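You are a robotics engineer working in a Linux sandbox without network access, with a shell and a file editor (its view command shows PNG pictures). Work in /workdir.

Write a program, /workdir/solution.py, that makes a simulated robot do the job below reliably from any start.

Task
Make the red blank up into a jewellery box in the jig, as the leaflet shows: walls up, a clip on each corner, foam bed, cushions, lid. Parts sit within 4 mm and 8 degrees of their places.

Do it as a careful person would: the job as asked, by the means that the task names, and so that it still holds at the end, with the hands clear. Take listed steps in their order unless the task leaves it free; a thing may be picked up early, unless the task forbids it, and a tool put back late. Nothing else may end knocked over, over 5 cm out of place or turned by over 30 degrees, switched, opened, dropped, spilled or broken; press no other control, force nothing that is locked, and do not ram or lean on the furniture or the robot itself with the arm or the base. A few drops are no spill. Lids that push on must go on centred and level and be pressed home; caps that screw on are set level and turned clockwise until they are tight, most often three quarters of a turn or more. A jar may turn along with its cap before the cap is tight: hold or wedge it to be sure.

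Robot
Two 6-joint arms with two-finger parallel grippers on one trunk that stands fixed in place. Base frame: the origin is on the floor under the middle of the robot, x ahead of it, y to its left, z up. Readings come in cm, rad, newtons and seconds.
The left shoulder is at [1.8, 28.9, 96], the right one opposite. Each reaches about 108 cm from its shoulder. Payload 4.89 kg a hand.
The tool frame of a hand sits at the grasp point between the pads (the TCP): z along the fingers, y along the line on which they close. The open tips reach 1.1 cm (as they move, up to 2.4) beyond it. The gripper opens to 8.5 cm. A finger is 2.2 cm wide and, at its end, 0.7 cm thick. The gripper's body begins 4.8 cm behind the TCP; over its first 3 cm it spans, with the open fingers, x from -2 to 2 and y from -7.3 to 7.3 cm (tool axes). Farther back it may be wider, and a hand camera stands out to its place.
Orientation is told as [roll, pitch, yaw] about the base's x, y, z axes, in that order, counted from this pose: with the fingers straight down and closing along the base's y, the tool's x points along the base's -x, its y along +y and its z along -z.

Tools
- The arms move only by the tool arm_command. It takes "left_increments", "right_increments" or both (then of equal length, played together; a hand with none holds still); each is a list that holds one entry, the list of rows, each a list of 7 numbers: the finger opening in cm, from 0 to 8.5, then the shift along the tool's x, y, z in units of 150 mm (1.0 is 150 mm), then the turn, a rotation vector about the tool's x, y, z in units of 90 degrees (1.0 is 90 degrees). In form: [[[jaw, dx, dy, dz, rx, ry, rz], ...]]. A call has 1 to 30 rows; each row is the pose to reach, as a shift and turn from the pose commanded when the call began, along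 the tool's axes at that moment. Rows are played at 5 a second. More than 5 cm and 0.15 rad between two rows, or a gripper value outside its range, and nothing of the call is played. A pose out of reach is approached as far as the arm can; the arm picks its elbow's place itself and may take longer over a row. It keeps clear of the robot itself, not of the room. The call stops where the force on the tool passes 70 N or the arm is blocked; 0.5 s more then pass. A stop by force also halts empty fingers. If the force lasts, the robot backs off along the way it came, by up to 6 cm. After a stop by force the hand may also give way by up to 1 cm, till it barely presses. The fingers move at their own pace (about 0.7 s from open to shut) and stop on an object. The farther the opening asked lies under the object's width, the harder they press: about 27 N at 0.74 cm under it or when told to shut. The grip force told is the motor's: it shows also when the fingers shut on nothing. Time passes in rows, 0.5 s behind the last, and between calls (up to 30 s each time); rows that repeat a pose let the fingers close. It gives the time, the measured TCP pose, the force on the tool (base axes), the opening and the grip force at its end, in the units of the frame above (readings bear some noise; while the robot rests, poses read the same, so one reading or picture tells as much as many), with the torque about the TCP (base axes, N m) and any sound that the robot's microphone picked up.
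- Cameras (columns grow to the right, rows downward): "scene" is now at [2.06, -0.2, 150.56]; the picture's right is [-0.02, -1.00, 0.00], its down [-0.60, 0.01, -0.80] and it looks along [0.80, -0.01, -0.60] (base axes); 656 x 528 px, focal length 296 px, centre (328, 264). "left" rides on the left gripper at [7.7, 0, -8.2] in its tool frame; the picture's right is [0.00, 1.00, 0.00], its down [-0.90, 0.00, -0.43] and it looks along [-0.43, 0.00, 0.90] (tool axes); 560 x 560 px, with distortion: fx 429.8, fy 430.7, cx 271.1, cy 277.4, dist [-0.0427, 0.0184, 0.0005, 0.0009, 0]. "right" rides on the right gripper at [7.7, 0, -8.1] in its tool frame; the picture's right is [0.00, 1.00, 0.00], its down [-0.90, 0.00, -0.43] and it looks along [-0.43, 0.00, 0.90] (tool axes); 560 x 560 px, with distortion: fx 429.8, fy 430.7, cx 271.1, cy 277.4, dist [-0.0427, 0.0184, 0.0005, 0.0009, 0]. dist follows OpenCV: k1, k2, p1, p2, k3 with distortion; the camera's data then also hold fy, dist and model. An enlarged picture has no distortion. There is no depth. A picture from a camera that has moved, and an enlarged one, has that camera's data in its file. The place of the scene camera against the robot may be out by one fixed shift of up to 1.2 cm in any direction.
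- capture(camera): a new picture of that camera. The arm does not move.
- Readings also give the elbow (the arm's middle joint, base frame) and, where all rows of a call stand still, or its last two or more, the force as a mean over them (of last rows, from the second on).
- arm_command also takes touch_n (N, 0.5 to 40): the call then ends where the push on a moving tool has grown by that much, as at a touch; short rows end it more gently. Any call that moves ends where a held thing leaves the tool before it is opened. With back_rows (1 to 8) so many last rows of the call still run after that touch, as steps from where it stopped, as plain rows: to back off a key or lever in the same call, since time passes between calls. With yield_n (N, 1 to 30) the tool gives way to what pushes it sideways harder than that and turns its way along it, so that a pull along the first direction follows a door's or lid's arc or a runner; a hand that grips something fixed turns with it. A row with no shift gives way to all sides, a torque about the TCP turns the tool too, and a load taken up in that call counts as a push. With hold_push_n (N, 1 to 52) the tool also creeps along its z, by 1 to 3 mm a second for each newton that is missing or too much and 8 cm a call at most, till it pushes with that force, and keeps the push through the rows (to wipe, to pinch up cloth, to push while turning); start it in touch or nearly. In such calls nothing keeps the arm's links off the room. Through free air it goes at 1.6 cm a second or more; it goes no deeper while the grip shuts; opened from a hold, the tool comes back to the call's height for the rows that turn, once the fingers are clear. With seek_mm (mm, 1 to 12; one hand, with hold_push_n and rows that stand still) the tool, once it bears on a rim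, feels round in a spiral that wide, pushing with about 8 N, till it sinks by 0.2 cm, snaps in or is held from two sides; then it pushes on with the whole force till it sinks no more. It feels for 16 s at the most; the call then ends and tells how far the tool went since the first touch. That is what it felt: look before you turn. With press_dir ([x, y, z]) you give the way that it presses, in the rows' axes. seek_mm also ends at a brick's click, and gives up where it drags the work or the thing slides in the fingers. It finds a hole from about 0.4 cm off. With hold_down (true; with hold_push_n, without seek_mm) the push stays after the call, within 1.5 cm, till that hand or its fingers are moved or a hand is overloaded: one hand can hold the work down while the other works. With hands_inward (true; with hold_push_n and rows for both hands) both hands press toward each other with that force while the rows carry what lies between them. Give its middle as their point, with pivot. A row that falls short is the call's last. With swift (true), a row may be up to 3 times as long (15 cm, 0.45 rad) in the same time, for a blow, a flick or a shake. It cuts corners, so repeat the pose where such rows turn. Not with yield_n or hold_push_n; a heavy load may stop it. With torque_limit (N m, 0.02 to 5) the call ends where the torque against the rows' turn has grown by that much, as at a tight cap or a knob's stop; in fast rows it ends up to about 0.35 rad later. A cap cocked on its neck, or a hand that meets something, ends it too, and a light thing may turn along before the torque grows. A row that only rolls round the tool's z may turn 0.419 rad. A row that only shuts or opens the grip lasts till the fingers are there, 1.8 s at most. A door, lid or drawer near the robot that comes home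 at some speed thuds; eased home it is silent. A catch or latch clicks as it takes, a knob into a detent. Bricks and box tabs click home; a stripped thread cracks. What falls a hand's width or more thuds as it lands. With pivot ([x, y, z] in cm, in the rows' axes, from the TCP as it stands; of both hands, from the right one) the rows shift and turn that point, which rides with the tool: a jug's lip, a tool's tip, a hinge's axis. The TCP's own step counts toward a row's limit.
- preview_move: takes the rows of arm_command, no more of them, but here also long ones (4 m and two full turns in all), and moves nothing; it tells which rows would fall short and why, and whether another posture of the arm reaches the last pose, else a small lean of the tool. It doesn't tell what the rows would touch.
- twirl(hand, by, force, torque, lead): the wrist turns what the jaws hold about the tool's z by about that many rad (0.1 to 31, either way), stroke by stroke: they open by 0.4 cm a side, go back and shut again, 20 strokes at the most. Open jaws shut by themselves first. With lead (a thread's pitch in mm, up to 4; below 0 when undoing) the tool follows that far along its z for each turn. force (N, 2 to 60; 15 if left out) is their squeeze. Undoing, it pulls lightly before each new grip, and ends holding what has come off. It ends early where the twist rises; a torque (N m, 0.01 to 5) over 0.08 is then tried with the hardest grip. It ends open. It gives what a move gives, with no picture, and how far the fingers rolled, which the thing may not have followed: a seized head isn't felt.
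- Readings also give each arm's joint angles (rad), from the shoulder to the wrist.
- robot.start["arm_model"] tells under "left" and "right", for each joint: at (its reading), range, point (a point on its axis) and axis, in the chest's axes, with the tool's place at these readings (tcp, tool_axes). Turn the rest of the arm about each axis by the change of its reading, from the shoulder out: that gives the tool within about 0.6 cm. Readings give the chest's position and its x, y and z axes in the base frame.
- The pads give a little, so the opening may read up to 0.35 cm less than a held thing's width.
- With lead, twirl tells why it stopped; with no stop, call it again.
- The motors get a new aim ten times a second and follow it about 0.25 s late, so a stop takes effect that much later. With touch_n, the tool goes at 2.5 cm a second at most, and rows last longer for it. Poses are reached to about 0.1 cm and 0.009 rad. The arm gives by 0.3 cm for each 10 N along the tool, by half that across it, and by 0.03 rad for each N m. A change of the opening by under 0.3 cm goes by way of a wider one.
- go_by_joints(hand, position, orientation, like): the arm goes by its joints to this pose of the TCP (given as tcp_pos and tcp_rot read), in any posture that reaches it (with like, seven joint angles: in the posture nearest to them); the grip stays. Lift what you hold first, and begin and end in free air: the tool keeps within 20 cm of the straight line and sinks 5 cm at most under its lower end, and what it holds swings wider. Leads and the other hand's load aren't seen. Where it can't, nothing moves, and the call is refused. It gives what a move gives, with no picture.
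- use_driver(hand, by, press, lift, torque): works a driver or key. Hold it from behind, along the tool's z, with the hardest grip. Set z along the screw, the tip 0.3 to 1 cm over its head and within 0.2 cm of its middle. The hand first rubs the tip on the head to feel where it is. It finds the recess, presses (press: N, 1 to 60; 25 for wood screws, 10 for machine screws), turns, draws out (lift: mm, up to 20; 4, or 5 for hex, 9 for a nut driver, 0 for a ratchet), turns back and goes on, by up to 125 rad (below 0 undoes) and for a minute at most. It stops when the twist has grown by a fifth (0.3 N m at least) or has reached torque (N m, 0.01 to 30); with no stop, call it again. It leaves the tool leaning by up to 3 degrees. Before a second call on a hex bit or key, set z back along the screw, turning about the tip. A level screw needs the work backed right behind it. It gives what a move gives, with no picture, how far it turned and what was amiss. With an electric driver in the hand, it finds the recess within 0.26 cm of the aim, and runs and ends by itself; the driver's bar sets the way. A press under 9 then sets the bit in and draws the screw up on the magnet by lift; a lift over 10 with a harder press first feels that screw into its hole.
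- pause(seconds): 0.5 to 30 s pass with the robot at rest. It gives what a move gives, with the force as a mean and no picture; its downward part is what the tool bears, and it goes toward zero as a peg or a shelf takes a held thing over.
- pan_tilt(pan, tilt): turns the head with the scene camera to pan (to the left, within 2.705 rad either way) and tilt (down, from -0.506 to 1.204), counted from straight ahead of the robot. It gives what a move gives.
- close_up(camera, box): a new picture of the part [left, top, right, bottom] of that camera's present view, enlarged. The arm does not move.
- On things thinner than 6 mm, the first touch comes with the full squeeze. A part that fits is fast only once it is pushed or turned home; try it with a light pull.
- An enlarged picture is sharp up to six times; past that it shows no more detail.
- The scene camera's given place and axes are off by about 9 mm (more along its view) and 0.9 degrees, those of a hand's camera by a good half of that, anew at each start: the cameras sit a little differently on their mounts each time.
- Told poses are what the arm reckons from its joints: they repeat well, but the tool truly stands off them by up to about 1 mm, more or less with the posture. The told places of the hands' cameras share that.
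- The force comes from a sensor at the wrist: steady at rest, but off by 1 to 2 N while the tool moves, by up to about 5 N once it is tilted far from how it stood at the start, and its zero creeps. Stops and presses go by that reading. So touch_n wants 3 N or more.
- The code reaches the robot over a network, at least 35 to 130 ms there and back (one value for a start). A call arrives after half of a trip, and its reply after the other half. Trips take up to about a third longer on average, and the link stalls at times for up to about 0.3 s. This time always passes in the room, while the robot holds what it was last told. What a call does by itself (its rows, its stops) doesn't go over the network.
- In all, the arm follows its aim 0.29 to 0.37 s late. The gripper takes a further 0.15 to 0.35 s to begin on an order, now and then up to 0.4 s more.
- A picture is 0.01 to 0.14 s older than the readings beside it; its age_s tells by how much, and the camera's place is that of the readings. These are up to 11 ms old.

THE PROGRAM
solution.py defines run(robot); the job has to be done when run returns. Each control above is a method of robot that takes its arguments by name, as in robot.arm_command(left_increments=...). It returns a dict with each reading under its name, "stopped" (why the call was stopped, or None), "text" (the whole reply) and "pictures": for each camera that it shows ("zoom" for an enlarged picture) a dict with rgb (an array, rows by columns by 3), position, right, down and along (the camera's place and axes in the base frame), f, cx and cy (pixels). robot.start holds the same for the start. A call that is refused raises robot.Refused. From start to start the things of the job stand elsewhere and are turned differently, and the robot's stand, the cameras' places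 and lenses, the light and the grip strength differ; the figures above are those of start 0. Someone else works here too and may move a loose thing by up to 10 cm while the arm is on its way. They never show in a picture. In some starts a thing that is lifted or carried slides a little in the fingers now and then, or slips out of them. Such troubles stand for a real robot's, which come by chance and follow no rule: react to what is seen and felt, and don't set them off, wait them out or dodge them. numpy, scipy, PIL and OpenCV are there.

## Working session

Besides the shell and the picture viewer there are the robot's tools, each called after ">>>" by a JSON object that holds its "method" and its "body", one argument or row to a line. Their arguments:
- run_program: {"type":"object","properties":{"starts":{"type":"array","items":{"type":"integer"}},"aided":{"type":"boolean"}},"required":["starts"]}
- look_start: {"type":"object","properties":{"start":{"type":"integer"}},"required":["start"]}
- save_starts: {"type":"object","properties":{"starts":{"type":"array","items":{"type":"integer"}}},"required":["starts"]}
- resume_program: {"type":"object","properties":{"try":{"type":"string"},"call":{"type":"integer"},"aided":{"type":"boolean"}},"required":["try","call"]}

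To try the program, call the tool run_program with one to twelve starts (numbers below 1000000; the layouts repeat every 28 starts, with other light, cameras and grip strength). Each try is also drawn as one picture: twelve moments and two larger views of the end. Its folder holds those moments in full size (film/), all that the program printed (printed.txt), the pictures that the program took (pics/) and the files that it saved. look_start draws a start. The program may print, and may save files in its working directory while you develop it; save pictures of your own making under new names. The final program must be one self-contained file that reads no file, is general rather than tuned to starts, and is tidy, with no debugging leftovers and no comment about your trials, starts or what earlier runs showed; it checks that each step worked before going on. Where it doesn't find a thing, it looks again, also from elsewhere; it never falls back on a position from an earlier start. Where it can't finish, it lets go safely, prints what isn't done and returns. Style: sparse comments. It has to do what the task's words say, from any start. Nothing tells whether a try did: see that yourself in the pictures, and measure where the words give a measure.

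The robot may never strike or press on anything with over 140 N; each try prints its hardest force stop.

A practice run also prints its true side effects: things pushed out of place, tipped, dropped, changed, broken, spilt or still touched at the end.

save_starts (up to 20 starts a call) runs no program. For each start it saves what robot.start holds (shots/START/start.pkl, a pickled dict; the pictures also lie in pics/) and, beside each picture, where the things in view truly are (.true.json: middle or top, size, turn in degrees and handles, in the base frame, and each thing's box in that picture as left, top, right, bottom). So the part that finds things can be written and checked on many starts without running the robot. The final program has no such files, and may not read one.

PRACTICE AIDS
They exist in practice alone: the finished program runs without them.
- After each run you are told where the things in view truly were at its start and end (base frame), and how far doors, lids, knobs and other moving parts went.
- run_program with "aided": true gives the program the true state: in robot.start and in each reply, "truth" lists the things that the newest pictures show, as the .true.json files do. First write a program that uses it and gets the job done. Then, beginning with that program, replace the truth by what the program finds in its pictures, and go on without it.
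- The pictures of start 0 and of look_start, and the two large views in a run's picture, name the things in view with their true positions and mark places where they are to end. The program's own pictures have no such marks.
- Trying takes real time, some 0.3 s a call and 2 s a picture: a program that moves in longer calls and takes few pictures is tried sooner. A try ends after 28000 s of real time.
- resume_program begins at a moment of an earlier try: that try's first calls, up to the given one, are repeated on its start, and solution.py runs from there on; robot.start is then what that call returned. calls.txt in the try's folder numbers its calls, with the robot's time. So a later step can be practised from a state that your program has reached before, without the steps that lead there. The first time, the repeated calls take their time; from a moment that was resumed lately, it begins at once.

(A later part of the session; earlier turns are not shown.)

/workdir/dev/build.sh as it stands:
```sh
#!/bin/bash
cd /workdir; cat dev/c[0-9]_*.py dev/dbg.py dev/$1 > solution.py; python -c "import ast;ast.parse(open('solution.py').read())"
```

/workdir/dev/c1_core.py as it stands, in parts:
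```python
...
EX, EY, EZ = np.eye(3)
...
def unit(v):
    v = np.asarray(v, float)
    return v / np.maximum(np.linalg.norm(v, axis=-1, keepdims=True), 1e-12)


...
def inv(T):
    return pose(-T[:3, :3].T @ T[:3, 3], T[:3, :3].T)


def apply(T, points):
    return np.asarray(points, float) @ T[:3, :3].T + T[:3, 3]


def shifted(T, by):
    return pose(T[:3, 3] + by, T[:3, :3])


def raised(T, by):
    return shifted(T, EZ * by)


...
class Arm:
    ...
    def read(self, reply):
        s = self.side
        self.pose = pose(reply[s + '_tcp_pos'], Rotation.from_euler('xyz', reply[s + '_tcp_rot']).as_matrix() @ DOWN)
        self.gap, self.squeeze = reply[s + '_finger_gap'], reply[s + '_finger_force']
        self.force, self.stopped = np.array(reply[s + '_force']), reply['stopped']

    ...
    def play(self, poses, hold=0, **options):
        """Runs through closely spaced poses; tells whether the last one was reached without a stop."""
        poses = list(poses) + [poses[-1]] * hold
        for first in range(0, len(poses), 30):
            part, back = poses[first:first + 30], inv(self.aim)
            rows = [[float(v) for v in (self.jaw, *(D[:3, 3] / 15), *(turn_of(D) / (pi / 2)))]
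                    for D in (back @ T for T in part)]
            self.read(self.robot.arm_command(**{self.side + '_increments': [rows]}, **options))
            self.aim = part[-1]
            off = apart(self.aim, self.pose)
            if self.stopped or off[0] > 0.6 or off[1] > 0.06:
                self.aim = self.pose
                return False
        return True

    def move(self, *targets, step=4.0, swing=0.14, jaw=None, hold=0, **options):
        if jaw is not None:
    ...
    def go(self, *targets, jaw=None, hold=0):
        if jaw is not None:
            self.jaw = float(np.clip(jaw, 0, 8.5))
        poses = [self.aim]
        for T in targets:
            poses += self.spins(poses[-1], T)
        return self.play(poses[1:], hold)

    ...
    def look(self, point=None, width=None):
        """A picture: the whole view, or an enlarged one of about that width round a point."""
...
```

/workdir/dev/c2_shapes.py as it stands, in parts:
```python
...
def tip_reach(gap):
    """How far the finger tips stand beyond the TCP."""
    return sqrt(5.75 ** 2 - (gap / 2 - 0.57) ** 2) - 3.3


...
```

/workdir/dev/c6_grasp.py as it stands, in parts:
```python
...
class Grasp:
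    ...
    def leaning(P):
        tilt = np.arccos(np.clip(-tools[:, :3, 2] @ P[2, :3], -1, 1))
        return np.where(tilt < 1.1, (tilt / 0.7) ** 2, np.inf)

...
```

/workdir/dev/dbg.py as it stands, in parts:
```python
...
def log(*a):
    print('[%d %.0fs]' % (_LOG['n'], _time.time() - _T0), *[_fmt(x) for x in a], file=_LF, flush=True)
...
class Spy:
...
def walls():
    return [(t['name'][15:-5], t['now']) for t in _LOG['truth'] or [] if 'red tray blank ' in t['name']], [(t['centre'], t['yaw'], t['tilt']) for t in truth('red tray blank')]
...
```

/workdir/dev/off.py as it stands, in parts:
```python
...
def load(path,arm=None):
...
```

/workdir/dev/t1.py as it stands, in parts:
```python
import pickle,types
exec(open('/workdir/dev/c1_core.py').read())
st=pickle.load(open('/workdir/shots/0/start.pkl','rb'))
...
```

>>> {"method": "resume_program", "body": {
  "try": "011_start13",
  "call": 101,
  "aided": true
}}

```text
start 13: the program ran to its end; ended at 244 s after 38 calls; force stops 3, the hardest at 73 N; side effects: none; picture: runs/012_start13/film.png
truly, at the start (base frame, cm): red tray blank middle [79.2, 19.0, 77.1], turned -90.0 degrees; corner clip middle [73.6, -20.8, 75.2], turned 171.0 degrees; corner clip middle [86.7, -31.8, 75.2], turned -139.0 degrees; corner clip middle [95.6, -15.7, 74.0], turned 1.0 degrees; corner clip middle [69.3, 8.4, 75.2], turned 87.0 degrees; foam bed middle [79.2, -32.5, 75.2], turned -90.0 degrees; ring cushion middle [69.7, -0.5, 75.7], turned -148.0 degrees; ring cushion middle [84.9, -18.8, 75.7], turned -141.0 degrees; ribboned lid middle [83.6, 42.3, 76.0], turned 141.0 degrees; red tray blank left wall middle [79.2, 27.0, 77.1], turned to -0.0 degrees (shut 90.0, open 0.0); red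 tray blank near wall middle [72.7, 19.0, 77.1], turned to -0.0 degrees (shut 90.0, open 0.0); red tray blank far wall middle [85.7, 19.0, 77.1], turned to -0.0 degrees (shut 90.0, open 0.0); red tray blank right wall middle [79.2, 11.0, 77.1], turned to -0.0 degrees (shut 90.0, open 0.0); front left blank near short wall middle [93.5, 30.6, 73.1], turned to 0.0 degrees (shut 0.0, open 90.0); front left blank left long wall middle [99.7, 37.0, 73.1], turned to 0.0 degrees (shut 0.0, open 90.0); front right blank near short wall middle [93.5, 14.4, 73.1], turned to 0.0 degrees (shut 0.0, open 90.0)
truly, at the end (base frame, cm): red tray blank middle [81.3, -1.5, 75.3], turned -90.0 degrees; corner clip middle [73.6, -20.8, 75.2], turned 171.0 degrees; corner clip middle [69.3, 8.4, 75.2], turned 87.0 degrees; ring cushion middle [69.7, -0.5, 75.7], turned -148.0 degrees; ring cushion middle [84.9, -18.8, 75.7], turned -141.0 degrees; ribboned lid middle [83.6, 42.3, 76.0], turned 141.0 degrees; forming jig middle [81.3, -1.5, 75.7], turned -90.0 degrees; red tray blank near wall middle [76.2, -1.5, 76.8], turned to 85.4 degrees (shut 90.0, open 0.0); red tray blank far wall middle [86.3, -1.5, 76.8], turned to 88.5 degrees (shut 90.0, open 0.0); plywood board middle [79.2, 1.0, 75.0], turned -90.0 degrees; red tray blank right wall middle [81.3, -8.1, 76.8], turned to 85.2 degrees (shut 90.0, open 0.0); red tray blank left wall middle [81.3, 5.1, 76.8], turned to 89.5 degrees (shut 90.0, open 0.0); taped tray middle [99.0, -1.5, 73.9], turned -86.0 degrees; front right blank near short wall middle [93.5, 14.4, 73.1], turned to 0.0 degrees (shut 0.0, open 90.0); front right blank right long wall middle [99.6, 8.0, 73.1], turned to 0.0 degrees (shut 0.0, open 90.0); box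 blank middle [100.0, 14.0, 73.1], turned -94.0 degrees
truly, parts that move: red tray blank left wall turns from 90 (shut) to 0 (open) degrees: -0 at the start, -0 to 90.3 on the way, 89.5 at the end; red tray blank near wall turns from 90 (shut) to 0 (open) degrees: -0 at the start, -0 to 93.6 on the way, 85.4 at the end; red tray blank far wall turns from 90 (shut) to 0 (open) degrees: -0 at the start, -0 to 89.9 on the way, 88.5 at the end; red tray blank right wall turns from 90 (shut) to 0 (open) degrees: -0 at the start, -0 to 85.8 on the way, 85.2 at the end; front left blank near short wall turns from 0 (shut) to 90 (open) degrees: 0 at the start, 0 to 0 on the way, 0 at the end; front left blank left long wall turns from 0 (shut) to 90 (open) degrees: 0 at the start, 0 to 0 on the way, 0 at the end; front right blank near short wall turns from 0 (shut) to 90 (open) degrees: 0 at the start, 0 to 0 on the way, 0 at the end; front right blank right long wall turns from 0 (shut) to 90 (open) degrees: 0 at the start, 0 to 0 on the way, 0 at the end
```

```bash
cd /workdir; cut -c1-200 runs/012_start13/log.txt
```

```text
[0 140s] [[-0.328, 0.938, 0.114, 81.03], [0.945, 0.326, 0.035, -1.71], [-0.004, 0.12, -0.993, 79.53], [0.0, 0.0, 0.0, 1.0]] [[1.0, 0.002, 0.0, 81.29], [-0.002, 1.0, 0.0, -1.603], [0.0, 0.0, 1.0, 75.05
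[1 141s]    right [81.06, -1.69, 79.48] [0.12, -0.002, -1.237] F [-0.9, 0.4, 6.3] gap 0.0 35.0 None []
[1 141s] [-0.08, -0.01, -0.03]
[2 142s] [[['near', 17.0], ['far', 0.5], ['right', 4.7], ['left', 4.6]], [[[81.3, -1.5, 77.0], -89.0, 1]]]
[3 144s]    right [81.04, -1.64, 79.46] [0.122, -0.004, -1.237] F [-0.2, 0.5, 7.9] gap 0.0 35.6 None []
[3 144s] [-0.1, -0.04, -0.04]
[4 145s] [[['near', 17.0], ['far', 0.8], ['right', 5.9], ['left', 5.7]], [[[81.3, -1.4, 77.0], -89.0, 1]]]
[5 147s]    right [81.04, -1.63, 79.42] [0.124, -0.003, -1.237] F [-0.3, 0.4, 11.1] gap 0.0 33.9 None []
[5 147s] [-0.11, -0.02, -0.03]
[6 148s] [[['near', 16.9], ['far', 1.7], ['right', 8.7], ['left', 8.5]], [[[81.3, -1.4, 77.0], -89.0, 1]]]
[7 150s]    right [81.07, -1.62, 79.36] [0.126, -0.003, -1.237] F [-0.8, -0.4, 14.7] gap 0.0 34.3 None []
[7 150s] [-0.07, 0.0, -0.03]
[8 151s] [[['near', 16.9], ['far', 3.1], ['right', 11.1], ['left', 10.9]], [[[81.3, -1.4, 76.9], -89.0, 1]]]
[9 153s]    right [81.12, -1.63, 79.2] [0.134, -0.003, -1.239] F [-1.9, 0.3, 26.9] gap 0.0 33.5 None []
[9 153s] [-0.12, -0.05, -0.11]
[10 154s] [[['near', 28.4], ['far', 7.9], ['right', 23.7], ['left', 24.9]], [[[81.4, -1.4, 76.8], -89.0, 2]]]
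[11 157s]    right [81.17, -1.68, 78.92] [0.126, -0.007, -1.241] F [0.1, 2.3, 37.3] gap 0.0 33.8 None []
[11 157s] [-0.22, -0.18, -0.18]
[12 158s] [[['near', 49.6], ['far', 12.4], ['right', 46.2], ['left', 45.4]], [[[81.4, -1.5, 76.5], -89.0, 4]]]
[13 160s]    right [81.16, -1.73, 78.76] [0.125, -0.004, -1.239] F [-1.7, -0.6, 50.0] gap 0.0 34.1 None []
[13 160s] [-0.15, -0.1, -0.24]
[14 161s] [[['near', 47.0], ['far', 42.0], ['right', 49.9], ['left', 49.3]], [[[81.4, -1.5, 76.4], -90.0, 2]]]
[15 164s]    right [81.1, -1.67, 78.35] [0.122, -0.014, -1.237] F [-3.4, 0.2, 4.1] gap 0.0 33.4 stopped in row 8 (right hand): the force on the tool passed its limit at 70 N (the readings are from aft
[15 164s] [-0.14, -0.04, -0.06]
[16 165s] [[['near', 89.1], ['far', 35.1], ['right', 84.5], ['left', 85.4]], [[[81.3, -1.5, 75.9], -90.0, 7]]]
[17 168s]    right [81.17, -1.7, 78.31] [0.131, -0.005, -1.239] F [-2.4, -0.6, 16.1] gap 0.0 34.4 None ['stops so far: 1, the hardest at 70 N']
[17 168s] [-0.27, -0.07, -0.04]
[18 169s] [[['near', 86.7], ['far', 38.1], ['right', 84.3], ['left', 85.9]], [[[81.3, -1.5, 75.9], -90.0, 7]]]
[19 171s]    right [81.13, -1.71, 78.26] [0.133, -0.007, -1.241] F [-1.2, 0.3, 28.8] gap 0.0 33.8 None ['stops so far: 1, the hardest at 70 N']
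[19 171s] [-0.26, -0.06, -0.03]
[20 172s] [[['near', 89.2], ['far', 39.8], ['right', 84.3], ['left', 86.1]], [[[81.3, -1.5, 75.8], -90.0, 6]]]
[21 175s]    right [81.06, -1.69, 78.15] [0.119, -0.003, -1.236] F [-6.9, -1.6, 46.0] gap 0.0 33.8 None ['stops so far: 1, the hardest at 70 N']
[21 175s] [-0.46, -0.06, -0.06]
[22 176s] [[['near', 93.6], ['far', 52.8], ['right', 84.0], ['left', 87.4]], [[[81.2, -1.5, 75.7], -90.0, 5]]]
[23 177s]    right [81.13, -1.7, 77.75] [0.112, 0.007, -1.236] F [-1.3, -0.4, 2.7] gap 0.0 35.3 stopped in row 1 (right hand): the force on the tool passed its limit at 70 N (the readings are from aft
[23 177s] [-0.04, -0.01, -0.02]
[24 177s] [[['near', 89.8], ['far', 83.9], ['right', 85.8], ['left', 88.9]], [[[81.2, -1.5, 75.3], -90.0, 0]]]
[25 180s]    right [81.1, -1.68, 77.7] [0.127, -0.005, -1.236] F [-1.7, -0.9, 16.2] gap 0.0 34.1 None ['stops so far: 2, the hardest at 70 N']
[25 180s] [-0.1, 0.12, -0.01]
[26 181s] [[['near', 88.8], ['far', 85.1], ['right', 85.6], ['left', 89.1]], [[[81.2, -1.5, 75.3], -90.0, 0]]]
[27 183s]    right [81.12, -1.67, 77.67] [0.129, -0.005, -1.236] F [-4.7, -0.7, 34.9] gap 0.0 33.7 None ['stops so far: 2, the hardest at 70 N']
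[27 183s] [-0.03, 0.05, -0.03]
[28 185s] [[['near', 87.5], ['far', 86.4], ['right', 85.4], ['left', 89.3]], [[[81.2, -1.5, 75.3], -90.0, 0]]]
[29 188s]    right [81.19, -1.66, 77.66] [0.131, -0.005, -1.236] F [-8.5, -3.5, 56.5] gap 0.0 33.7 None ['stops so far: 2, the hardest at 70 N']
[29 188s] [-0.02, 0.13, -0.02]
[30 188s] [[['near', 85.0], ['far', 89.1], ['right', 84.9], ['left', 90.0]], [[[81.3, -1.5, 75.3], -90.0, 0]]]
[31 190s]    right [81.23, -1.64, 77.75] [0.133, -0.005, -1.236] F [-3.8, -1.0, 5.9] gap 0.0 35.5 stopped in row 6 (right hand): the force on the tool passed its limit at 73 N (the readings are from a
[31 190s] [-0.08, 0.02, -0.02]
[32 191s] [[['near', 84.2], ['far', 89.9], ['right', 84.6], ['left', 90.3]], [[[81.3, -1.4, 75.3], -90.0, 0]]]
[33 194s]    right [81.34, -1.61, 77.7] [0.131, -0.005, -1.236] F [-3.9, -0.3, 31.8] gap 0.0 33.5 None ['stops so far: 3, the hardest at 73 N']
[33 194s] [-0.04, 0.05, -0.03]
[34 195s] [[['far', 89.9], ['near', 84.2], ['right', 84.7], ['left', 90.1]], [[[81.3, -1.4, 75.3], -90.0, 0]]]
[35 198s]    right [81.32, -1.62, 77.66] [0.143, -0.003, -1.235] F [-3.5, -1.1, 62.9] gap 0.0 33.5 None ['stops so far: 3, the hardest at 73 N']
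[35 198s] [0.02, -0.03, -0.05]
[36 199s] [[['far', 89.9], ['near', 84.2], ['right', 84.7], ['left', 90.2]], [[[81.3, -1.4, 75.3], -90.0, 0]]]
[37 201s]    right [80.71, -1.85, 79.59] [0.082, -0.004, -1.236] F [-0.5, 0.5, -0.1] gap 0.0 35.6 None ['stops so far: 3, the hardest at 73 N']
[38 202s] [[['near', 85.4], ['far', 88.5], ['right', 85.2], ['left', 89.5]], [[[81.3, -1.5, 75.3], -90.0, 0]]]
```

```bash
cd /workdir/dev; cat > e_2.py <<'E'
def run(robot):
    now = robot.start
    robot = Spy(robot); robot.start = _pk.load(open('/workdir/shots/13/start.pkl', 'rb'))
    R = Arm(robot, 'right'); R.read(now); R.jaw = 0
    d = _pk.load(open('/workdir/runs/011_start13/0096_laid.pkl', 'rb')); R.mount = d['views'][0]['mount']; J = d['J']
    R.aim = R.pose
    robot.verbose = True
    def tip(p, lean=0.08):
        T = R.leaning(p, lean, 1.57); return shifted(T, -T[:3, 2] * tip_reach(0) + EZ * 0.7 * sin(lean))
    z = 2.12
    for x, y in [(0.5, 0), (3, 0), (-3, 0), (0, 4), (0, -4), (0.5, 0)]:
        R.move(raised(R.aim, 1.5), tip(apply(J, (x, y, 2.6))), step=1.5)
        R.move(tip(apply(J, (x, y, 0))), step=0.4, touch_n=5)
        R.move(R.aim, hold=12, hold_push_n=50)
        R.aim = R.pose
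        log(x, y, 'tip height', apply(inv(J) @ R.pose, (0, 0, tip_reach(0))))
        R.look(); log(walls())
    R.move(raised(R.aim, 4), step=2)
    R.look(); log(walls())
E
./build.sh e_2.py
```

```text
(no output)
```

>>> {"method": "resume_program", "body": {
  "try": "011_start13",
  "call": 101,
  "aided": true
}}

```text
start 13: the program ran to its end; ended at 241 s after 26 calls; force stops 0; side effects: none; picture: runs/013_start13/film.png
truly, at the start (base frame, cm): red tray blank middle [79.2, 19.0, 77.1], turned -90.0 degrees; corner clip middle [73.6, -20.8, 75.2], turned 171.0 degrees; corner clip middle [86.7, -31.8, 75.2], turned -139.0 degrees; corner clip middle [95.6, -15.7, 74.0], turned 1.0 degrees; corner clip middle [69.3, 8.4, 75.2], turned 87.0 degrees; foam bed middle [79.2, -32.5, 75.2], turned -90.0 degrees; ring cushion middle [69.7, -0.5, 75.7], turned -148.0 degrees; ring cushion middle [84.9, -18.8, 75.7], turned -141.0 degrees; ribboned lid middle [83.6, 42.3, 76.0], turned 141.0 degrees; red tray blank left wall middle [79.2, 27.0, 77.1], turned to -0.0 degrees (shut 90.0, open 0.0); red tray blank near wall middle [72.7, 19.0, 77.1], turned to -0.0 degrees (shut 90.0, open 0.0); red tray blank far wall middle [85.7, 19.0, 77.1], turned to -0.0 degrees (shut 90.0, open 0.0); red tray blank right wall middle [79.2, 11.0, 77.1], turned to -0.0 degrees (shut 90.0, open 0.0); front left blank near short wall middle [93.5, 30.6, 73.1], turned to 0.0 degrees (shut 0.0, open 90.0); front left blank left long wall middle [99.7, 37.0, 73.1], turned to 0.0 degrees (shut 0.0, open 90.0); front right blank near short wall middle [93.5, 14.4, 73.1], turned to 0.0 degrees (shut 0.0, open 90.0)
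truly, at the end (base frame, cm): red tray blank middle [81.8, -1.4, 76.2], turned -90.0 degrees; corner clip middle [73.6, -20.8, 75.2], turned 171.0 degrees; corner clip middle [69.3, 8.4, 75.2], turned 87.0 degrees; ring cushion middle [69.7, -0.5, 75.7], turned -148.0 degrees; ring cushion middle [84.9, -18.8, 75.7], turned -141.0 degrees; ribboned lid middle [83.6, 42.3, 76.0], turned 141.0 degrees; forming jig middle [81.3, -1.5, 75.7], turned -90.0 degrees; red tray blank far wall middle [88.0, -1.4, 77.8], turned to 24.7 degrees (shut 90.0, open 0.0); red tray blank right wall middle [81.6, -8.2, 77.8], turned to 77.6 degrees (shut 90.0, open 0.0); red tray blank near wall middle [76.0, -1.4, 76.7], turned to 63.6 degrees (shut 90.0, open 0.0); red tray blank left wall middle [81.6, 5.1, 77.7], turned to 87.6 degrees (shut 90.0, open 0.0); plywood board middle [79.2, 1.0, 75.0], turned -90.0 degrees; taped tray middle [99.0, -1.5, 73.9], turned -86.0 degrees; front right blank near short wall middle [93.5, 14.4, 73.1], turned to 0.0 degrees (shut 0.0, open 90.0); front right blank right long wall middle [99.6, 8.0, 73.1], turned to 0.0 degrees (shut 0.0, open 90.0); box blank middle [100.0, 14.0, 73.1], turned -94.0 degrees
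truly, parts that move: red tray blank left wall turns from 90 (shut) to 0 (open) degrees: -0 at the start, -0 to 93.9 on the way, 87.6 at the end; red tray blank near wall turns from 90 (shut) to 0 (open) degrees: -0 at the start, -0 to 80.3 on the way, 63.6 at the end; red tray blank far wall turns from 90 (shut) to 0 (open) degrees: -0 at the start, -0 to 48.1 on the way, 24.7 at the end; red tray blank right wall turns from 90 (shut) to 0 (open) degrees: -0 at the start, -0 to 80.1 on the way, 77.6 at the end; front left blank near short wall turns from 0 (shut) to 90 (open) degrees: 0 at the start, 0 to 0 on the way, 0 at the end; front left blank left long wall turns from 0 (shut) to 90 (open) degrees: 0 at the start, 0 to 0 on the way, 0 at the end; front right blank near short wall turns from 0 (shut) to 90 (open) degrees: 0 at the start, 0 to 0 on the way, 0 at the end; front right blank right long wall turns from 0 (shut) to 90 (open) degrees: 0 at the start, 0 to 0 on the way, 0 at the end
```

```bash
cd /workdir; cut -c1-250 runs/013_start13/log.txt
```

```text
[1 2s]    right [81.5, -1.65, 79.96] [0.084, 0.007, -1.237] F [0.0, 0.5, 0.0] gap 0.0 35.0 None []
[2 4s]    right [81.59, -1.65, 79.52] [0.086, 0.005, -1.237] F [-0.3, 0.7, 1.2] gap 0.0 35.1 stopped in row 4 (right hand): the force on the tool changed by as much as was asked; the commanded pose now lies on the row's line, as far along as the tool
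[3 7s]    right [81.81, -1.55, 78.82] [0.091, -0.002, -1.244] F [-15.2, -6.1, 49.5] gap 0.0 33.9 None []
[3 7s] 0.5 0 tip height [0.729, 0.12, 1.355]
[4 8s] [[['far', 42.1], ['near', 45.2], ['right', 46.8], ['left', 48.3]], [[[81.4, -1.4, 76.4], -89.0, 2]]]
[5 10s]    right [83.78, -1.45, 78.96] [0.063, 0.002, -1.239] F [-18.4, -0.4, 29.0] gap 0.0 34.3 None []
[6 12s]    right [83.88, -1.43, 79.18] [0.066, 0.002, -1.237] F [-2.3, -0.4, 7.2] gap 0.0 33.6 stopped in row 2 (right hand): the force on the tool changed by as much as was asked; the commanded pose now lies on the row's line, as far along as the to
[7 15s]    right [83.79, -1.41, 78.81] [0.073, 0.0, -1.239] F [-20.5, -7.8, 48.0] gap 0.0 34.0 None []
[7 15s] 3 0 tip height [2.666, 0.255, 1.342]
[8 17s] [[['far', 48.1], ['left', 46.6], ['right', 41.6], ['near', 40.0]], [[[81.4, -1.4, 76.4], -90.0, 0]]]
[9 19s]    right [79.22, -1.56, 79.14] [0.112, 0.002, -1.227] F [17.9, 0.4, 25.4] gap 0.0 34.2 None []
[10 20s]    right [79.18, -1.52, 79.29] [0.121, 0.004, -1.229] F [-0.8, 0.8, 4.2] gap 0.0 35.0 stopped in row 3 (right hand): the force on the tool changed by as much as was asked; the commanded pose now lies on the row's line, as far along as the to
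[11 24s]    right [79.76, -1.54, 78.7] [0.134, -0.003, -1.227] F [-8.0, -8.4, 49.0] gap 0.0 34.4 None []
[11 24s] -3 0 tip height [-1.224, 0.163, 1.247]
[12 25s] [[['near', 47.5], ['right', 50.0], ['far', 44.2], ['left', 48.9]], [[[81.3, -1.4, 76.4], -90.0, 2]]]
[13 27s]    right [81.04, 1.93, 78.84] [0.063, -0.009, -1.197] F [-4.5, -14.8, 26.8] gap 0.0 34.0 None []
[14 28s]    right [81.0, 2.01, 79.07] [0.068, -0.002, -1.195] F [0.8, -0.5, 6.3] gap 0.0 33.8 stopped in row 3 (right hand): the force on the tool changed by as much as was asked; the commanded pose now lies on the row's line, as far along as the too
[15 32s]    right [81.03, 2.03, 78.4] [0.079, -0.009, -1.196] F [-13.0, -9.4, 44.1] gap 0.0 34.1 None []
[15 32s] 0 4 tip height [-0.081, 3.683, 0.933]
[16 34s] [[['left', 93.9], ['near', 79.2], ['far', 39.8], ['right', 46.6]], [[[81.4, -1.4, 76.1], -90.0, 7]]]
[17 36s]    right [81.2, -4.8, 78.91] [0.082, 0.031, -1.265] F [-2.2, 14.1, 23.9] gap 0.0 34.1 None []
[18 38s]    right [81.2, -4.89, 78.98] [0.078, 0.016, -1.267] F [-1.0, 0.1, 4.8] gap 0.0 33.6 stopped in row 3 (right hand): the force on the tool changed by as much as was asked; the commanded pose now lies on the row's line, as far along as the too
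[19 42s]    right [81.36, -4.78, 78.39] [0.073, 0.014, -1.272] F [-18.1, -9.9, 48.7] gap 0.0 33.9 None []
[19 42s] 0 -4 tip height [0.234, -3.092, 0.922]
[20 43s] [[['right', 78.7], ['near', 80.3], ['far', 43.2], ['left', 60.9]], [[[81.4, -1.4, 76.2], -90.0, 7]]]
[21 45s]    right [81.86, -2.13, 78.7] [0.075, -0.014, -1.25] F [-4.7, -14.7, 21.9] gap 0.0 33.6 None []
[22 47s]    right [81.96, -2.06, 78.83] [0.077, -0.003, -1.243] F [-0.9, -1.0, 4.5] gap 0.0 33.8 stopped in row 3 (right hand): the force on the tool changed by as much as was asked; the commanded pose now lies on the row's line, as far along as the 
[23 51s]    right [82.01, -2.11, 78.42] [0.086, -0.019, -1.243] F [-19.4, -10.7, 48.6] gap 0.0 33.9 None []
[23 51s] 0.5 0 tip height [0.932, -0.482, 0.955]
[24 53s] [[['far', 38.7], ['near', 76.7], ['right', 80.1], ['left', 92.1]], [[[81.6, -1.4, 76.0], -90.0, 8]]]
[25 54s]    right [82.2, -2.03, 79.68] [0.078, 0.0, -1.237] F [0.0, 0.3, -0.3] gap 0.0 35.4 None []
[26 55s] [[['far', 24.7], ['right', 77.7], ['near', 63.7], ['left', 87.6]], [[[81.8, -1.4, 76.2], -90.0, 9]]]
```

```bash
cd /workdir/dev; cat > e_2.py <<'E'
def run(robot):
    now = robot.start
    robot = Spy(robot); robot.start = _pk.load(open('/workdir/shots/13/start.pkl', 'rb'))
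    R = Arm(robot, 'right'); R.read(now); R.jaw = 0
    d = _pk.load(open('/workdir/runs/011_start13/0096_laid.pkl', 'rb')); R.mount = d['views'][0]['mount']; J = d['J']
    R.aim = R.pose
    def tip(p, lean=0.08):
        T = R.leaning(p, lean, 1.57); return shifted(T, -T[:3, 2] * tip_reach(0) + EZ * 0.7 * sin(lean))
    R.move(raised(R.aim, 1.5), tip(apply(J, (0.6, 0, 3.0))), step=1.5, hold=3)
    zero = R.force.copy()
    R.move(tip(apply(J, (0.6, 0, 2.0))), step=0.4, hold=2)
    for k in range(40):
        f = R.force - zero
        R.move(shifted(R.aim, np.r_[np.clip(0.02 * f[:2], -0.15, 0.15), -0.15]), hold=3)
        h = apply(inv(J) @ R.pose, (0, 0, tip_reach(0)))
        R.look(); log(R.force - zero, h, (inv(J) @ R.aim)[:3, 3], sorted(walls()[0]), walls()[1])
        if h[2] < 0.42 or R.stopped: break
    R.move(raised(R.aim, 4), step=2)
    R.look(); log(walls())
E
./build.sh e_2.py
```

```text
(no output)
```

>>> {"method": "resume_program", "body": {
  "try": "011_start13",
  "call": 101,
  "aided": true
}}

```text
start 13: the program ran to its end; ended at 257 s after 70 calls; force stops 1, the hardest at 71 N; side effects: none; picture: runs/014_start13/film.png
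truly, at the start (base frame, cm): red tray blank middle [79.2, 19.0, 77.1], turned -90.0 degrees; corner clip middle [73.6, -20.8, 75.2], turned 171.0 degrees; corner clip middle [86.7, -31.8, 75.2], turned -139.0 degrees; corner clip middle [95.6, -15.7, 74.0], turned 1.0 degrees; corner clip middle [69.3, 8.4, 75.2], turned 87.0 degrees; foam bed middle [79.2, -32.5, 75.2], turned -90.0 degrees; ring cushion middle [69.7, -0.5, 75.7], turned -148.0 degrees; ring cushion middle [84.9, -18.8, 75.7], turned -141.0 degrees; ribboned lid middle [83.6, 42.3, 76.0], turned 141.0 degrees; red tray blank left wall middle [79.2, 27.0, 77.1], turned to -0.0 degrees (shut 90.0, open 0.0); red tray blank near wall middle [72.7, 19.0, 77.1], turned to -0.0 degrees (shut 90.0, open 0.0); red tray blank far wall middle [85.7, 19.0, 77.1], turned to -0.0 degrees (shut 90.0, open 0.0); red tray blank right wall middle [79.2, 11.0, 77.1], turned to -0.0 degrees (shut 90.0, open 0.0); front left blank near short wall middle [93.5, 30.6, 73.1], turned to 0.0 degrees (shut 0.0, open 90.0); front left blank left long wall middle [99.7, 37.0, 73.1], turned to 0.0 degrees (shut 0.0, open 90.0); front right blank near short wall middle [93.5, 14.4, 73.1], turned to 0.0 degrees (shut 0.0, open 90.0)
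truly, at the end (base frame, cm): red tray blank middle [81.3, -1.5, 76.8], turned -90.0 degrees; corner clip middle [73.6, -20.8, 75.2], turned 171.0 degrees; corner clip middle [69.3, 8.4, 75.2], turned 87.0 degrees; ring cushion middle [69.7, -0.5, 75.7], turned -148.0 degrees; ring cushion middle [84.9, -18.8, 75.7], turned -141.0 degrees; ribboned lid middle [83.6, 42.3, 76.0], turned 141.0 degrees; forming jig middle [81.2, -1.5, 75.7], turned -90.0 degrees; red tray blank far wall middle [87.6, -1.5, 77.5], turned to 26.3 degrees (shut 90.0, open 0.0); red tray blank near wall middle [74.9, -1.5, 77.4], turned to 25.1 degrees (shut 90.0, open 0.0); red tray blank right wall middle [81.3, -9.3, 77.4], turned to 26.8 degrees (shut 90.0, open 0.0); red tray blank left wall middle [81.3, 6.4, 77.4], turned to 26.3 degrees (shut 90.0, open 0.0); plywood board middle [79.2, 1.0, 75.0], turned -90.0 degrees; taped tray middle [99.0, -1.5, 73.9], turned -86.0 degrees; front right blank near short wall middle [93.5, 14.4, 73.1], turned to 0.0 degrees (shut 0.0, open 90.0); front right blank right long wall middle [99.6, 8.0, 73.1], turned to 0.0 degrees (shut 0.0, open 90.0); box blank middle [100.0, 14.0, 73.1], turned -94.0 degrees
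truly, parts that move: red tray blank left wall turns from 90 (shut) to 0 (open) degrees: -0 at the start, -0 to 48.7 on the way, 26.3 at the end; red tray blank near wall turns from 90 (shut) to 0 (open) degrees: -0 at the start, -0 to 46.7 on the way, 25.1 at the end; red tray blank far wall turns from 90 (shut) to 0 (open) degrees: -0 at the start, -0 to 48.9 on the way, 26.3 at the end; red tray blank right wall turns from 90 (shut) to 0 (open) degrees: -0 at the start, -0 to 50.4 on the way, 26.8 at the end; front left blank near short wall turns from 0 (shut) to 90 (open) degrees: 0 at the start, 0 to 0 on the way, 0 at the end; front left blank left long wall turns from 0 (shut) to 90 (open) degrees: 0 at the start, 0 to 0 on the way, 0 at the end; front right blank near short wall turns from 0 (shut) to 90 (open) degrees: 0 at the start, 0 to 0 on the way, 0 at the end; front right blank right long wall turns from 0 (shut) to 90 (open) degrees: 0 at the start, 0 to 0 on the way, 0 at the end
```

```bash
cd /workdir; cut -c1-250 runs/014_start13/log.txt | tr -d "[]',"
```

```text
4 7s -0.3 -0.2 6.0 0.627 0.064 2.043 0.407 -0.068 4.32 far 1.1 left 4.1 near 17.0 right 4.5 81.3 -1.5 77.0 -89.0 0
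6 10s 0.4 -0.1 8.7 0.626 0.077 2.014 0.401 -0.072 4.17 far 1.7 left 5.3 near 16.9 right 5.9 81.3 -1.4 77.0 -89.0 0
8 12s -0.2 -0.2 10.6 0.617 0.092 1.994 0.409 -0.074 4.02 far 2.5 left 6.7 near 16.9 right 7.3 81.3 -1.4 77.0 -89.0 1
10 15s -0.5 0.8 12.5 0.608 0.048 1.964 0.405 -0.078 3.87 far 3.2 left 8.1 near 16.9 right 8.7 81.3 -1.5 77.0 -89.0 1
12 18s -0.8 -0.8 14.0 0.62 0.063 1.944 0.43 -0.016 4.357 far 3.9 left 9.8 near 16.9 right 9.8 81.3 -1.4 77.0 -89.0 1
14 20s -1.7 -0.8 17.7 0.654 0.085 1.915 0.414 -0.032 4.207 far 5.2 left 11.6 near 16.9 right 11.4 81.3 -1.4 76.9 -89.0 1
16 23s -0.6 0.0 18.7 0.653 0.078 1.905 0.38 -0.048 4.057 far 5.7 left 12.2 near 16.9 right 12.1 81.3 -1.4 76.9 -89.0 1
18 25s -0.6 0.3 20.9 0.654 0.058 1.895 0.368 -0.048 3.907 far 6.6 left 12.7 near 16.9 right 12.6 81.3 -1.4 76.9 -89.0 1
20 28s -1.4 -1.3 24.2 0.665 0.073 1.865 0.356 -0.042 3.757 far 8.1 left 14.5 near 17.9 right 13.8 81.3 -1.4 76.9 -89.0 1
22 30s -2.0 -0.4 26.0 0.678 0.079 1.856 0.47 -0.006 4.267 far 8.7 left 16.1 near 18.9 right 14.8 81.3 -1.4 76.9 -89.0 1
24 33s -0.6 -0.6 28.4 0.676 0.069 1.806 0.43 -0.014 4.117 far 10.8 left 20.2 near 23.0 right 18.5 81.3 -1.4 76.8 -89.0 1
26 36s -0.7 -0.5 30.1 0.666 0.059 1.766 0.418 -0.026 3.967 far 12.5 left 23.5 near 26.8 right 22.1 81.3 -1.4 76.8 -89.0 1
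28 38s -0.9 -0.5 31.5 0.637 0.046 1.676 0.404 -0.036 3.817 far 14.1 left 27.8 near 31.4 right 26.5 81.3 -1.5 76.7 -89.0 2
30 41s -0.3 -0.3 29.5 0.667 0.036 1.486 0.386 -0.046 3.667 far 39.1 left 40.4 near 36.9 right 36.0 81.3 -1.5 76.5 -89.0 0
32 43s -1.1 -0.3 29.7 0.591 0.019 1.336 0.38 -0.052 3.517 far 44.4 left 45.1 near 43.7 right 44.1 81.3 -1.5 76.4 -90.0 0
34 47s -1.7 -0.8 32.2 0.566 0.0 1.307 0.358 -0.058 3.367 far 45.1 left 45.4 near 44.4 right 45.1 81.2 -1.5 76.4 -90.0 0
36 49s -2.1 -0.6 34.1 0.555 -0.01 1.297 0.324 -0.074 3.217 far 45.5 left 45.6 near 44.7 right 45.5 81.2 -1.5 76.4 -90.0 0
38 53s -3.2 -0.8 38.0 0.55 -0.008 1.287 0.33 -0.096 3.697 far 45.8 left 46.0 near 45.0 right 45.9 81.2 -1.5 76.3 -90.0 0
40 56s -0.7 -0.8 39.5 0.557 -0.016 1.278 0.266 -0.112 3.547 far 45.9 left 46.1 near 45.2 right 46.1 81.2 -1.5 76.3 -90.0 0
42 59s -1.8 -1.0 42.9 0.551 -0.014 1.268 0.252 -0.128 3.397 far 46.2 left 46.4 near 45.3 right 46.4 81.2 -1.5 76.3 -90.0 0
44 62s -2.4 -1.2 44.6 0.551 -0.014 1.268 0.216 -0.148 3.247 far 46.4 left 46.6 near 45.4 right 46.5 81.2 -1.5 76.3 -90.0 0
46 64s -0.3 -1.1 48.1 0.55 -0.011 1.259 0.168 -0.173 3.097 far 46.5 left 46.8 near 45.6 right 46.8 81.2 -1.5 76.3 -90.0 0
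48 66s -0.6 1.8 49.3 0.541 -0.015 1.259 0.3 -0.116 3.667 far 46.7 left 46.8 near 45.7 right 47.4 81.2 -1.5 76.3 -90.0 0
50 69s -1.5 -1.4 51.3 0.545 -0.009 1.25 0.288 -0.08 3.517 far 46.9 left 47.0 near 45.7 right 47.5 81.2 -1.5 76.3 -90.0 0
52 71s -2.4 0.4 54.2 0.547 -0.018 1.25 0.258 -0.108 3.367 far 47.1 left 47.2 near 45.8 right 47.5 81.2 -1.5 76.3 -90.0 0
54 74s -0.7 0.5 55.5 0.544 -0.016 1.251 0.21 -0.1 3.217 far 47.1 left 47.3 near 45.9 right 47.5 81.2 -1.5 76.3 -90.0 0
56 76s -1.5 -2.2 58.9 0.545 -0.008 1.241 0.196 -0.091 3.067 far 47.4 left 47.6 near 46.0 right 47.6 81.2 -1.5 76.3 -90.0 0
58 78s -2.4 -0.5 60.5 0.544 -0.016 1.241 0.29 -0.116 3.647 far 47.5 left 47.6 near 46.0 right 47.8 81.2 -1.5 76.3 -90.0 0
60 81s -1.2 -0.7 63.2 0.547 -0.011 1.242 0.242 -0.126 3.497 far 47.7 left 47.8 near 46.2 right 48.0 81.2 -1.5 76.3 -90.0 0
62 83s -1.2 -0.4 64.7 0.547 -0.011 1.232 0.218 -0.14 3.347 far 47.9 left 48.0 near 46.2 right 48.2 81.2 -1.5 76.3 -90.0 0
64 86s 0.6 -0.8 67.4 0.554 0.011 1.263 0.194 -0.149 3.197 far 48.3 left 48.4 near 46.4 right 49.3 81.2 -1.5 76.3 -90.0 0
66 88s -2.9 -1.1 69.8 0.56 0.01 1.253 0.29 -0.096 3.657 far 48.9 left 48.7 near 46.7 right 50.4 81.2 -1.5 76.3 -90.0 0
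67 89s    right 81.63 -1.69 78.92 0.122 0.005 -1.239 F -4.7 -1.1 7.8 gap 0.0 36.0 stopped in row 2 (right hand): the force on the tool passed its limit at 71 N (the readings are from after the stop); the commanded pose is now the measur
68 90s -4.5 -1.6 8.1 0.614 0.022 1.463 0.34 -0.086 3.867 far 43.0 left 41.0 near 37.0 right 40.4 81.3 -1.5 76.5 -90.0 0
69 91s    right 81.7 -1.68 82.52 0.12 0.005 -1.239 F 0.4 0.6 -0.6 gap 0.0 35.5 None stops so far: 1 the hardest at 71 N
70 92s far 26.3 near 25.1 right 26.8 left 26.3 81.3 -1.5 76.8 -90.0 0
```

```bash
cd /workdir/dev; grep -rhoE "(stopped in row [0-9]+ \([a-z]+ hand\): )?[^:]*commanded pose[^']*" ../runs/*/log.txt ../runs/*/printed.txt | sed -E 's/[0-9]+/N/g' | sort | uniq -c | cut -c1-420; grep -rhE "reach|short" ../runs/*/log.txt ../runs/*/printed.txt | cut -c1-400 | head -5
python - <<'E'
import re
s=open('c1_core.py').read()
old=s[s.index("            self.aim = part[-1]\n"):s.index("        return True\n\n    def move")]
new="""            self.aim = self.pose if self.stopped else part[-1]
            if self.stopped:
                return False
"""
s=s.replace(old,new)
open('c1_core.py','w').write(s)
E
cat > e_2.py <<'E'
def run(robot):
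    now = robot.start
    robot = Spy(robot); robot.start = _pk.load(open('/workdir/shots/13/start.pkl', 'rb'))
    R = Arm(robot, 'right'); R.read(now); R.jaw = 0
    d = _pk.load(open('/workdir/runs/011_start13/0096_laid.pkl', 'rb')); R.mount = d['views'][0]['mount']; J = d['J']
    R.aim = R.pose
    def tip(p, lean=0.08):
        T = R.leaning(p, lean, 0); return shifted(T, -T[:3, 2] * tip_reach(0) + EZ * 1.1 * sin(lean))
    R.move(raised(R.aim, 2), hold=3); R.aim = R.pose
    for x, y in [(3.2, -4.6), (-3.2, 4.6), (0, 0)]:
        R.go(tip(apply(J, (x, y, 4.0))), hold=3)
        zero = R.force.copy()
        R.move(tip(apply(J, (x, y, 1.8))), step=0.6, hold=2)
        pull = -0.2 * unit([x, y])
        for k in range(14):
            f = R.force - zero
            R.move(shifted(R.aim, np.r_[np.clip(0.025 * (f[:2] + pull * f[2]), -0.3, 0.3), -0.45]), hold=2)
            h = apply(inv(J) @ R.pose, (0, 0, tip_reach(0)))
            R.look(); log(R.force - zero, h, (inv(J) @ R.aim)[:3, 3], sorted(walls()[0]), walls()[1])
            if h[2] < 0.45 or R.force[2] > 58 or R.stopped: break
        R.move(tip(apply(J, (x, y, 4.0))), step=1.5, hold=2)
        R.look(); log('up', walls())
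E
./build.sh e_2.py
```

```text
     12 stopped in row N (right hand): the force on the tool changed by as much as was asked; the commanded pose now lies on the row
      4 stopped in row N (right hand): the force on the tool passed its limit at N N (the readings are from after the stop); the commanded pose is now the measured one
      4 stopped in row N (right hand): the force on the tool passed its limit at N N (the readings are from after the stop); the commanded pose is now the measured one [
      1 stopped in row N (right hand): the held thing left the tool; the commanded pose is now the measured one
      1 stopped in row N (right hand): the held thing left the tool; the commanded pose is now the measured one [
```

>>> {"method": "resume_program", "body": {
  "try": "011_start13",
  "call": 101,
  "aided": true
}}

```text
start 13: the program ran to its end; ended at 261 s after 71 calls; force stops 0; side effects: none; picture: runs/015_start13/film.png
truly, at the start (base frame, cm): red tray blank middle [79.2, 19.0, 77.1], turned -90.0 degrees; corner clip middle [73.6, -20.8, 75.2], turned 171.0 degrees; corner clip middle [86.7, -31.8, 75.2], turned -139.0 degrees; corner clip middle [95.6, -15.7, 74.0], turned 1.0 degrees; corner clip middle [69.3, 8.4, 75.2], turned 87.0 degrees; foam bed middle [79.2, -32.5, 75.2], turned -90.0 degrees; ring cushion middle [69.7, -0.5, 75.7], turned -148.0 degrees; ring cushion middle [84.9, -18.8, 75.7], turned -141.0 degrees; ribboned lid middle [83.6, 42.3, 76.0], turned 141.0 degrees; red tray blank left wall middle [79.2, 27.0, 77.1], turned to -0.0 degrees (shut 90.0, open 0.0); red tray blank near wall middle [72.7, 19.0, 77.1], turned to -0.0 degrees (shut 90.0, open 0.0); red tray blank far wall middle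 [85.7, 19.0, 77.1], turned to -0.0 degrees (shut 90.0, open 0.0); red tray blank right wall middle [79.2, 11.0, 77.1], turned to -0.0 degrees (shut 90.0, open 0.0); front left blank near short wall middle [93.5, 30.6, 73.1], turned to 0.0 degrees (shut 0.0, open 90.0); front left blank left long wall middle [99.7, 37.0, 73.1], turned to 0.0 degrees (shut 0.0, open 90.0); front right blank near short wall middle [93.5, 14.4, 73.1], turned to 0.0 degrees (shut 0.0, open 90.0)
truly, at the end (base frame, cm): red tray blank middle [81.2, -1.5, 75.3], turned -90.0 degrees; corner clip middle [73.6, -20.8, 75.2], turned 171.0 degrees; corner clip middle [69.3, 8.4, 75.2], turned 87.0 degrees; ring cushion middle [69.7, -0.5, 75.7], turned -148.0 degrees; ring cushion middle [84.9, -18.8, 75.7], turned -141.0 degrees; ribboned lid middle [83.6, 42.3, 76.0], turned 141.0 degrees; forming jig middle [81.2, -1.5, 75.7], turned -90.0 degrees; red tray blank near wall middle [76.1, -1.5, 76.8], turned to 88.7 degrees (shut 90.0, open 0.0); red tray blank far wall middle [86.3, -1.5, 76.8], turned to 85.0 degrees (shut 90.0, open 0.0); red tray blank right wall middle [81.2, -8.1, 76.8], turned to 88.6 degrees (shut 90.0, open 0.0); red tray blank left wall middle [81.2, 5.1, 76.8], turned to 86.0 degrees (shut 90.0, open 0.0); plywood board middle [79.2, 1.0, 75.0], turned -90.0 degrees; taped tray middle [99.0, -1.5, 73.9], turned -86.0 degrees; front right blank near short wall middle [93.5, 14.4, 73.1], turned to 0.0 degrees (shut 0.0, open 90.0); front right blank right long wall middle [99.6, 8.0, 73.1], turned to 0.0 degrees (shut 0.0, open 90.0); box blank middle [100.0, 14.0, 73.1], turned -94.0 degrees
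truly, parts that move: red tray blank left wall turns from 90 (shut) to 0 (open) degrees: -0 at the start, -0 to 86 on the way, 86 at the end; red tray blank near wall turns from 90 (shut) to 0 (open) degrees: -0 at the start, -0 to 88.9 on the way, 88.7 at the end; red tray blank far wall turns from 90 (shut) to 0 (open) degrees: -0 at the start, -0 to 85 on the way, 85 at the end; red tray blank right wall turns from 90 (shut) to 0 (open) degrees: -0 at the start, -0 to 88.6 on the way, 88.6 at the end; front left blank near short wall turns from 0 (shut) to 90 (open) degrees: 0 at the start, 0 to 0 on the way, 0 at the end; front left blank left long wall turns from 0 (shut) to 90 (open) degrees: 0 at the start, 0 to 0 on the way, 0 at the end; front right blank near short wall turns from 0 (shut) to 90 (open) degrees: 0 at the start, 0 to 0 on the way, 0 at the end; front right blank right long wall turns from 0 (shut) to 90 (open) degrees: 0 at the start, 0 to 0 on the way, 0 at the end
```

```bash
cd /workdir; cut -c1-250 runs/015_start13/log.txt | tr -d "[]',"
```

```text
5 8s -0.5 -0.1 9.9 3.282 -4.541 2.024 2.984 -4.641 3.852 far 4.5 left 1.5 near 17.0 right 9.3 81.2 -1.5 77.0 -89.0 1
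7 11s -1.4 -0.2 15.8 3.272 -4.492 1.914 2.943 -4.602 3.402 far 8.9 left 1.5 near 17.0 right 17.6 81.2 -1.4 77.0 -89.0 1
9 14s -1.4 -0.8 18.3 3.227 -4.445 1.615 2.863 -4.543 2.952 far 13.6 left 1.5 near 19.8 right 58.3 81.2 -1.4 77.7 -89.0 13
11 16s -2.5 0.1 17.8 3.172 -4.294 1.154 2.775 -4.488 2.502 far 44.4 left 1.4 near 23.9 right 78.1 81.2 -1.5 77.8 -90.0 20
13 19s -2.9 -3.0 22.8 3.082 -4.286 1.025 2.662 -4.412 2.052 far 45.8 left 1.4 near 27.7 right 84.0 81.1 -1.5 77.8 -90.0 22
15 21s -0.8 -2.3 29.0 3.047 -4.297 0.955 2.524 -4.394 1.602 far 47.4 left 1.4 near 33.9 right 84.0 81.0 -1.5 77.6 -89.0 20
17 23s -2.2 -4.1 36.2 3.004 -4.283 0.915 2.421 -4.333 1.152 far 56.6 left 1.4 near 38.5 right 81.4 81.0 -1.4 77.4 -89.0 17
19 25s 2.9 -3.1 41.0 2.996 -4.24 0.726 2.263 -4.287 0.702 far 75.7 left 2.5 near 37.8 right 67.9 80.9 -1.2 76.5 -88.0 9
21 27s 1.6 -6.5 48.5 3.008 -4.209 0.716 2.218 -4.196 0.252 far 76.6 left 2.5 near 37.9 right 66.6 80.9 -1.2 76.5 -88.0 9
23 30s 2.8 -6.9 54.5 3.009 -4.171 0.707 2.12 -4.16 -0.198 far 77.9 left 2.5 near 38.4 right 65.2 80.9 -1.1 76.5 -88.0 9
25 32s 3.6 -7.3 62.4 3.045 -4.127 0.678 2.034 -4.109 -0.648 far 80.1 left 2.5 near 40.4 right 64.2 80.9 -1.1 76.5 -88.0 8
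27 35s up right 45.1 far 44.0 near 19.8 left 1.4 80.5 -1.2 76.8 -88.0 7
31 40s -1.3 -0.6 11.4 -3.028 4.64 2.063 -3.389 4.487 3.852 far 43.7 left 2.4 near 19.8 right 45.1 80.7 -1.2 77.0 -87.0 0
33 42s -1.6 0.8 18.7 -3.004 4.634 2.034 -3.388 4.425 3.402 far 43.7 left 4.5 near 19.8 right 45.1 80.7 -1.2 77.0 -87.0 0
35 45s -0.1 1.4 24.8 -2.933 4.598 1.974 -3.375 4.369 2.952 far 43.7 left 6.2 near 27.1 right 45.1 80.8 -1.2 76.9 -87.0 1
37 47s 5.4 0.8 25.5 -2.639 4.497 1.696 -3.307 4.302 2.502 far 43.7 left 18.2 near 44.7 right 49.1 81.1 -1.3 76.6 -87.0 3
39 50s 7.8 -1.0 26.4 -2.281 4.351 1.276 -3.099 4.218 2.052 far 45.2 left 46.8 near 48.4 right 47.1 81.3 -1.6 76.4 -89.0 2
41 52s 2.7 0.6 25.5 -2.191 4.298 0.636 -2.828 4.085 1.602 far 45.2 left 78.9 near 80.5 right 47.7 81.4 -1.6 76.2 -90.0 7
43 55s -3.5 1.6 33.0 -2.194 4.303 0.625 -2.687 3.995 1.152 far 45.2 left 79.1 near 80.5 right 47.7 81.4 -1.6 76.2 -90.0 7
45 58s -2.2 3.6 39.6 -2.185 4.297 0.616 -2.681 3.9 0.702 far 45.2 left 79.2 near 80.5 right 49.1 81.4 -1.6 76.2 -90.0 7
47 61s -6.6 3.8 48.2 -2.177 4.303 0.606 -2.622 3.827 0.252 far 45.2 left 79.4 near 80.5 right 52.9 81.4 -1.6 76.2 -90.0 7
49 63s -9.0 5.3 55.1 -2.179 4.297 0.596 -2.65 3.725 -0.198 far 45.2 left 79.6 near 80.5 right 56.2 81.4 -1.6 76.2 -90.0 7
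51 66s -8.2 5.0 63.9 -2.171 4.296 0.587 -2.717 3.631 -0.648 far 45.2 left 80.0 near 80.6 right 57.7 81.4 -1.6 76.2 -90.0 7
53 69s up left 45.4 near 46.0 far 43.8 right 45.2 81.4 -1.7 76.5 -90.0 2
57 75s 0.3 0.2 2.6 0.051 -0.008 1.503 -0.178 -0.069 3.852 far 43.8 left 45.5 near 46.0 right 45.2 81.4 -1.6 76.5 -90.0 2
59 77s -0.9 0.1 9.0 0.071 0.032 1.433 -0.17 -0.064 3.402 far 43.8 left 48.1 near 46.9 right 47.0 81.4 -1.6 76.4 -90.0 2
61 80s -2.4 -0.4 15.8 0.1 0.092 1.383 -0.193 -0.061 2.952 far 43.9 left 58.6 near 48.6 right 51.6 81.4 -1.5 76.4 -90.0 2
63 83s -1.4 0.9 20.7 0.099 0.125 1.234 -0.253 -0.072 2.502 far 43.9 left 69.8 near 60.5 right 76.6 81.4 -1.5 76.3 -90.0 3
65 85s -2.6 0.1 20.0 0.028 0.102 0.806 -0.288 -0.049 2.052 far 48.0 left 83.6 near 84.9 right 86.9 81.3 -1.5 75.8 -90.0 6
67 88s -6.3 -1.1 28.5 -0.055 0.111 0.725 -0.353 -0.047 1.602 far 57.3 left 84.1 near 88.7 right 86.8 81.3 -1.5 75.8 -90.0 6
69 91s -1.6 -0.2 28.6 -0.13 0.105 0.304 -0.51 -0.075 1.152 far 84.9 left 86.0 near 88.8 right 88.6 81.2 -1.5 75.3 -90.0 0
71 94s up near 88.7 far 85.0 right 88.6 left 86.0 81.2 -1.5 75.3 -90.0 0
```

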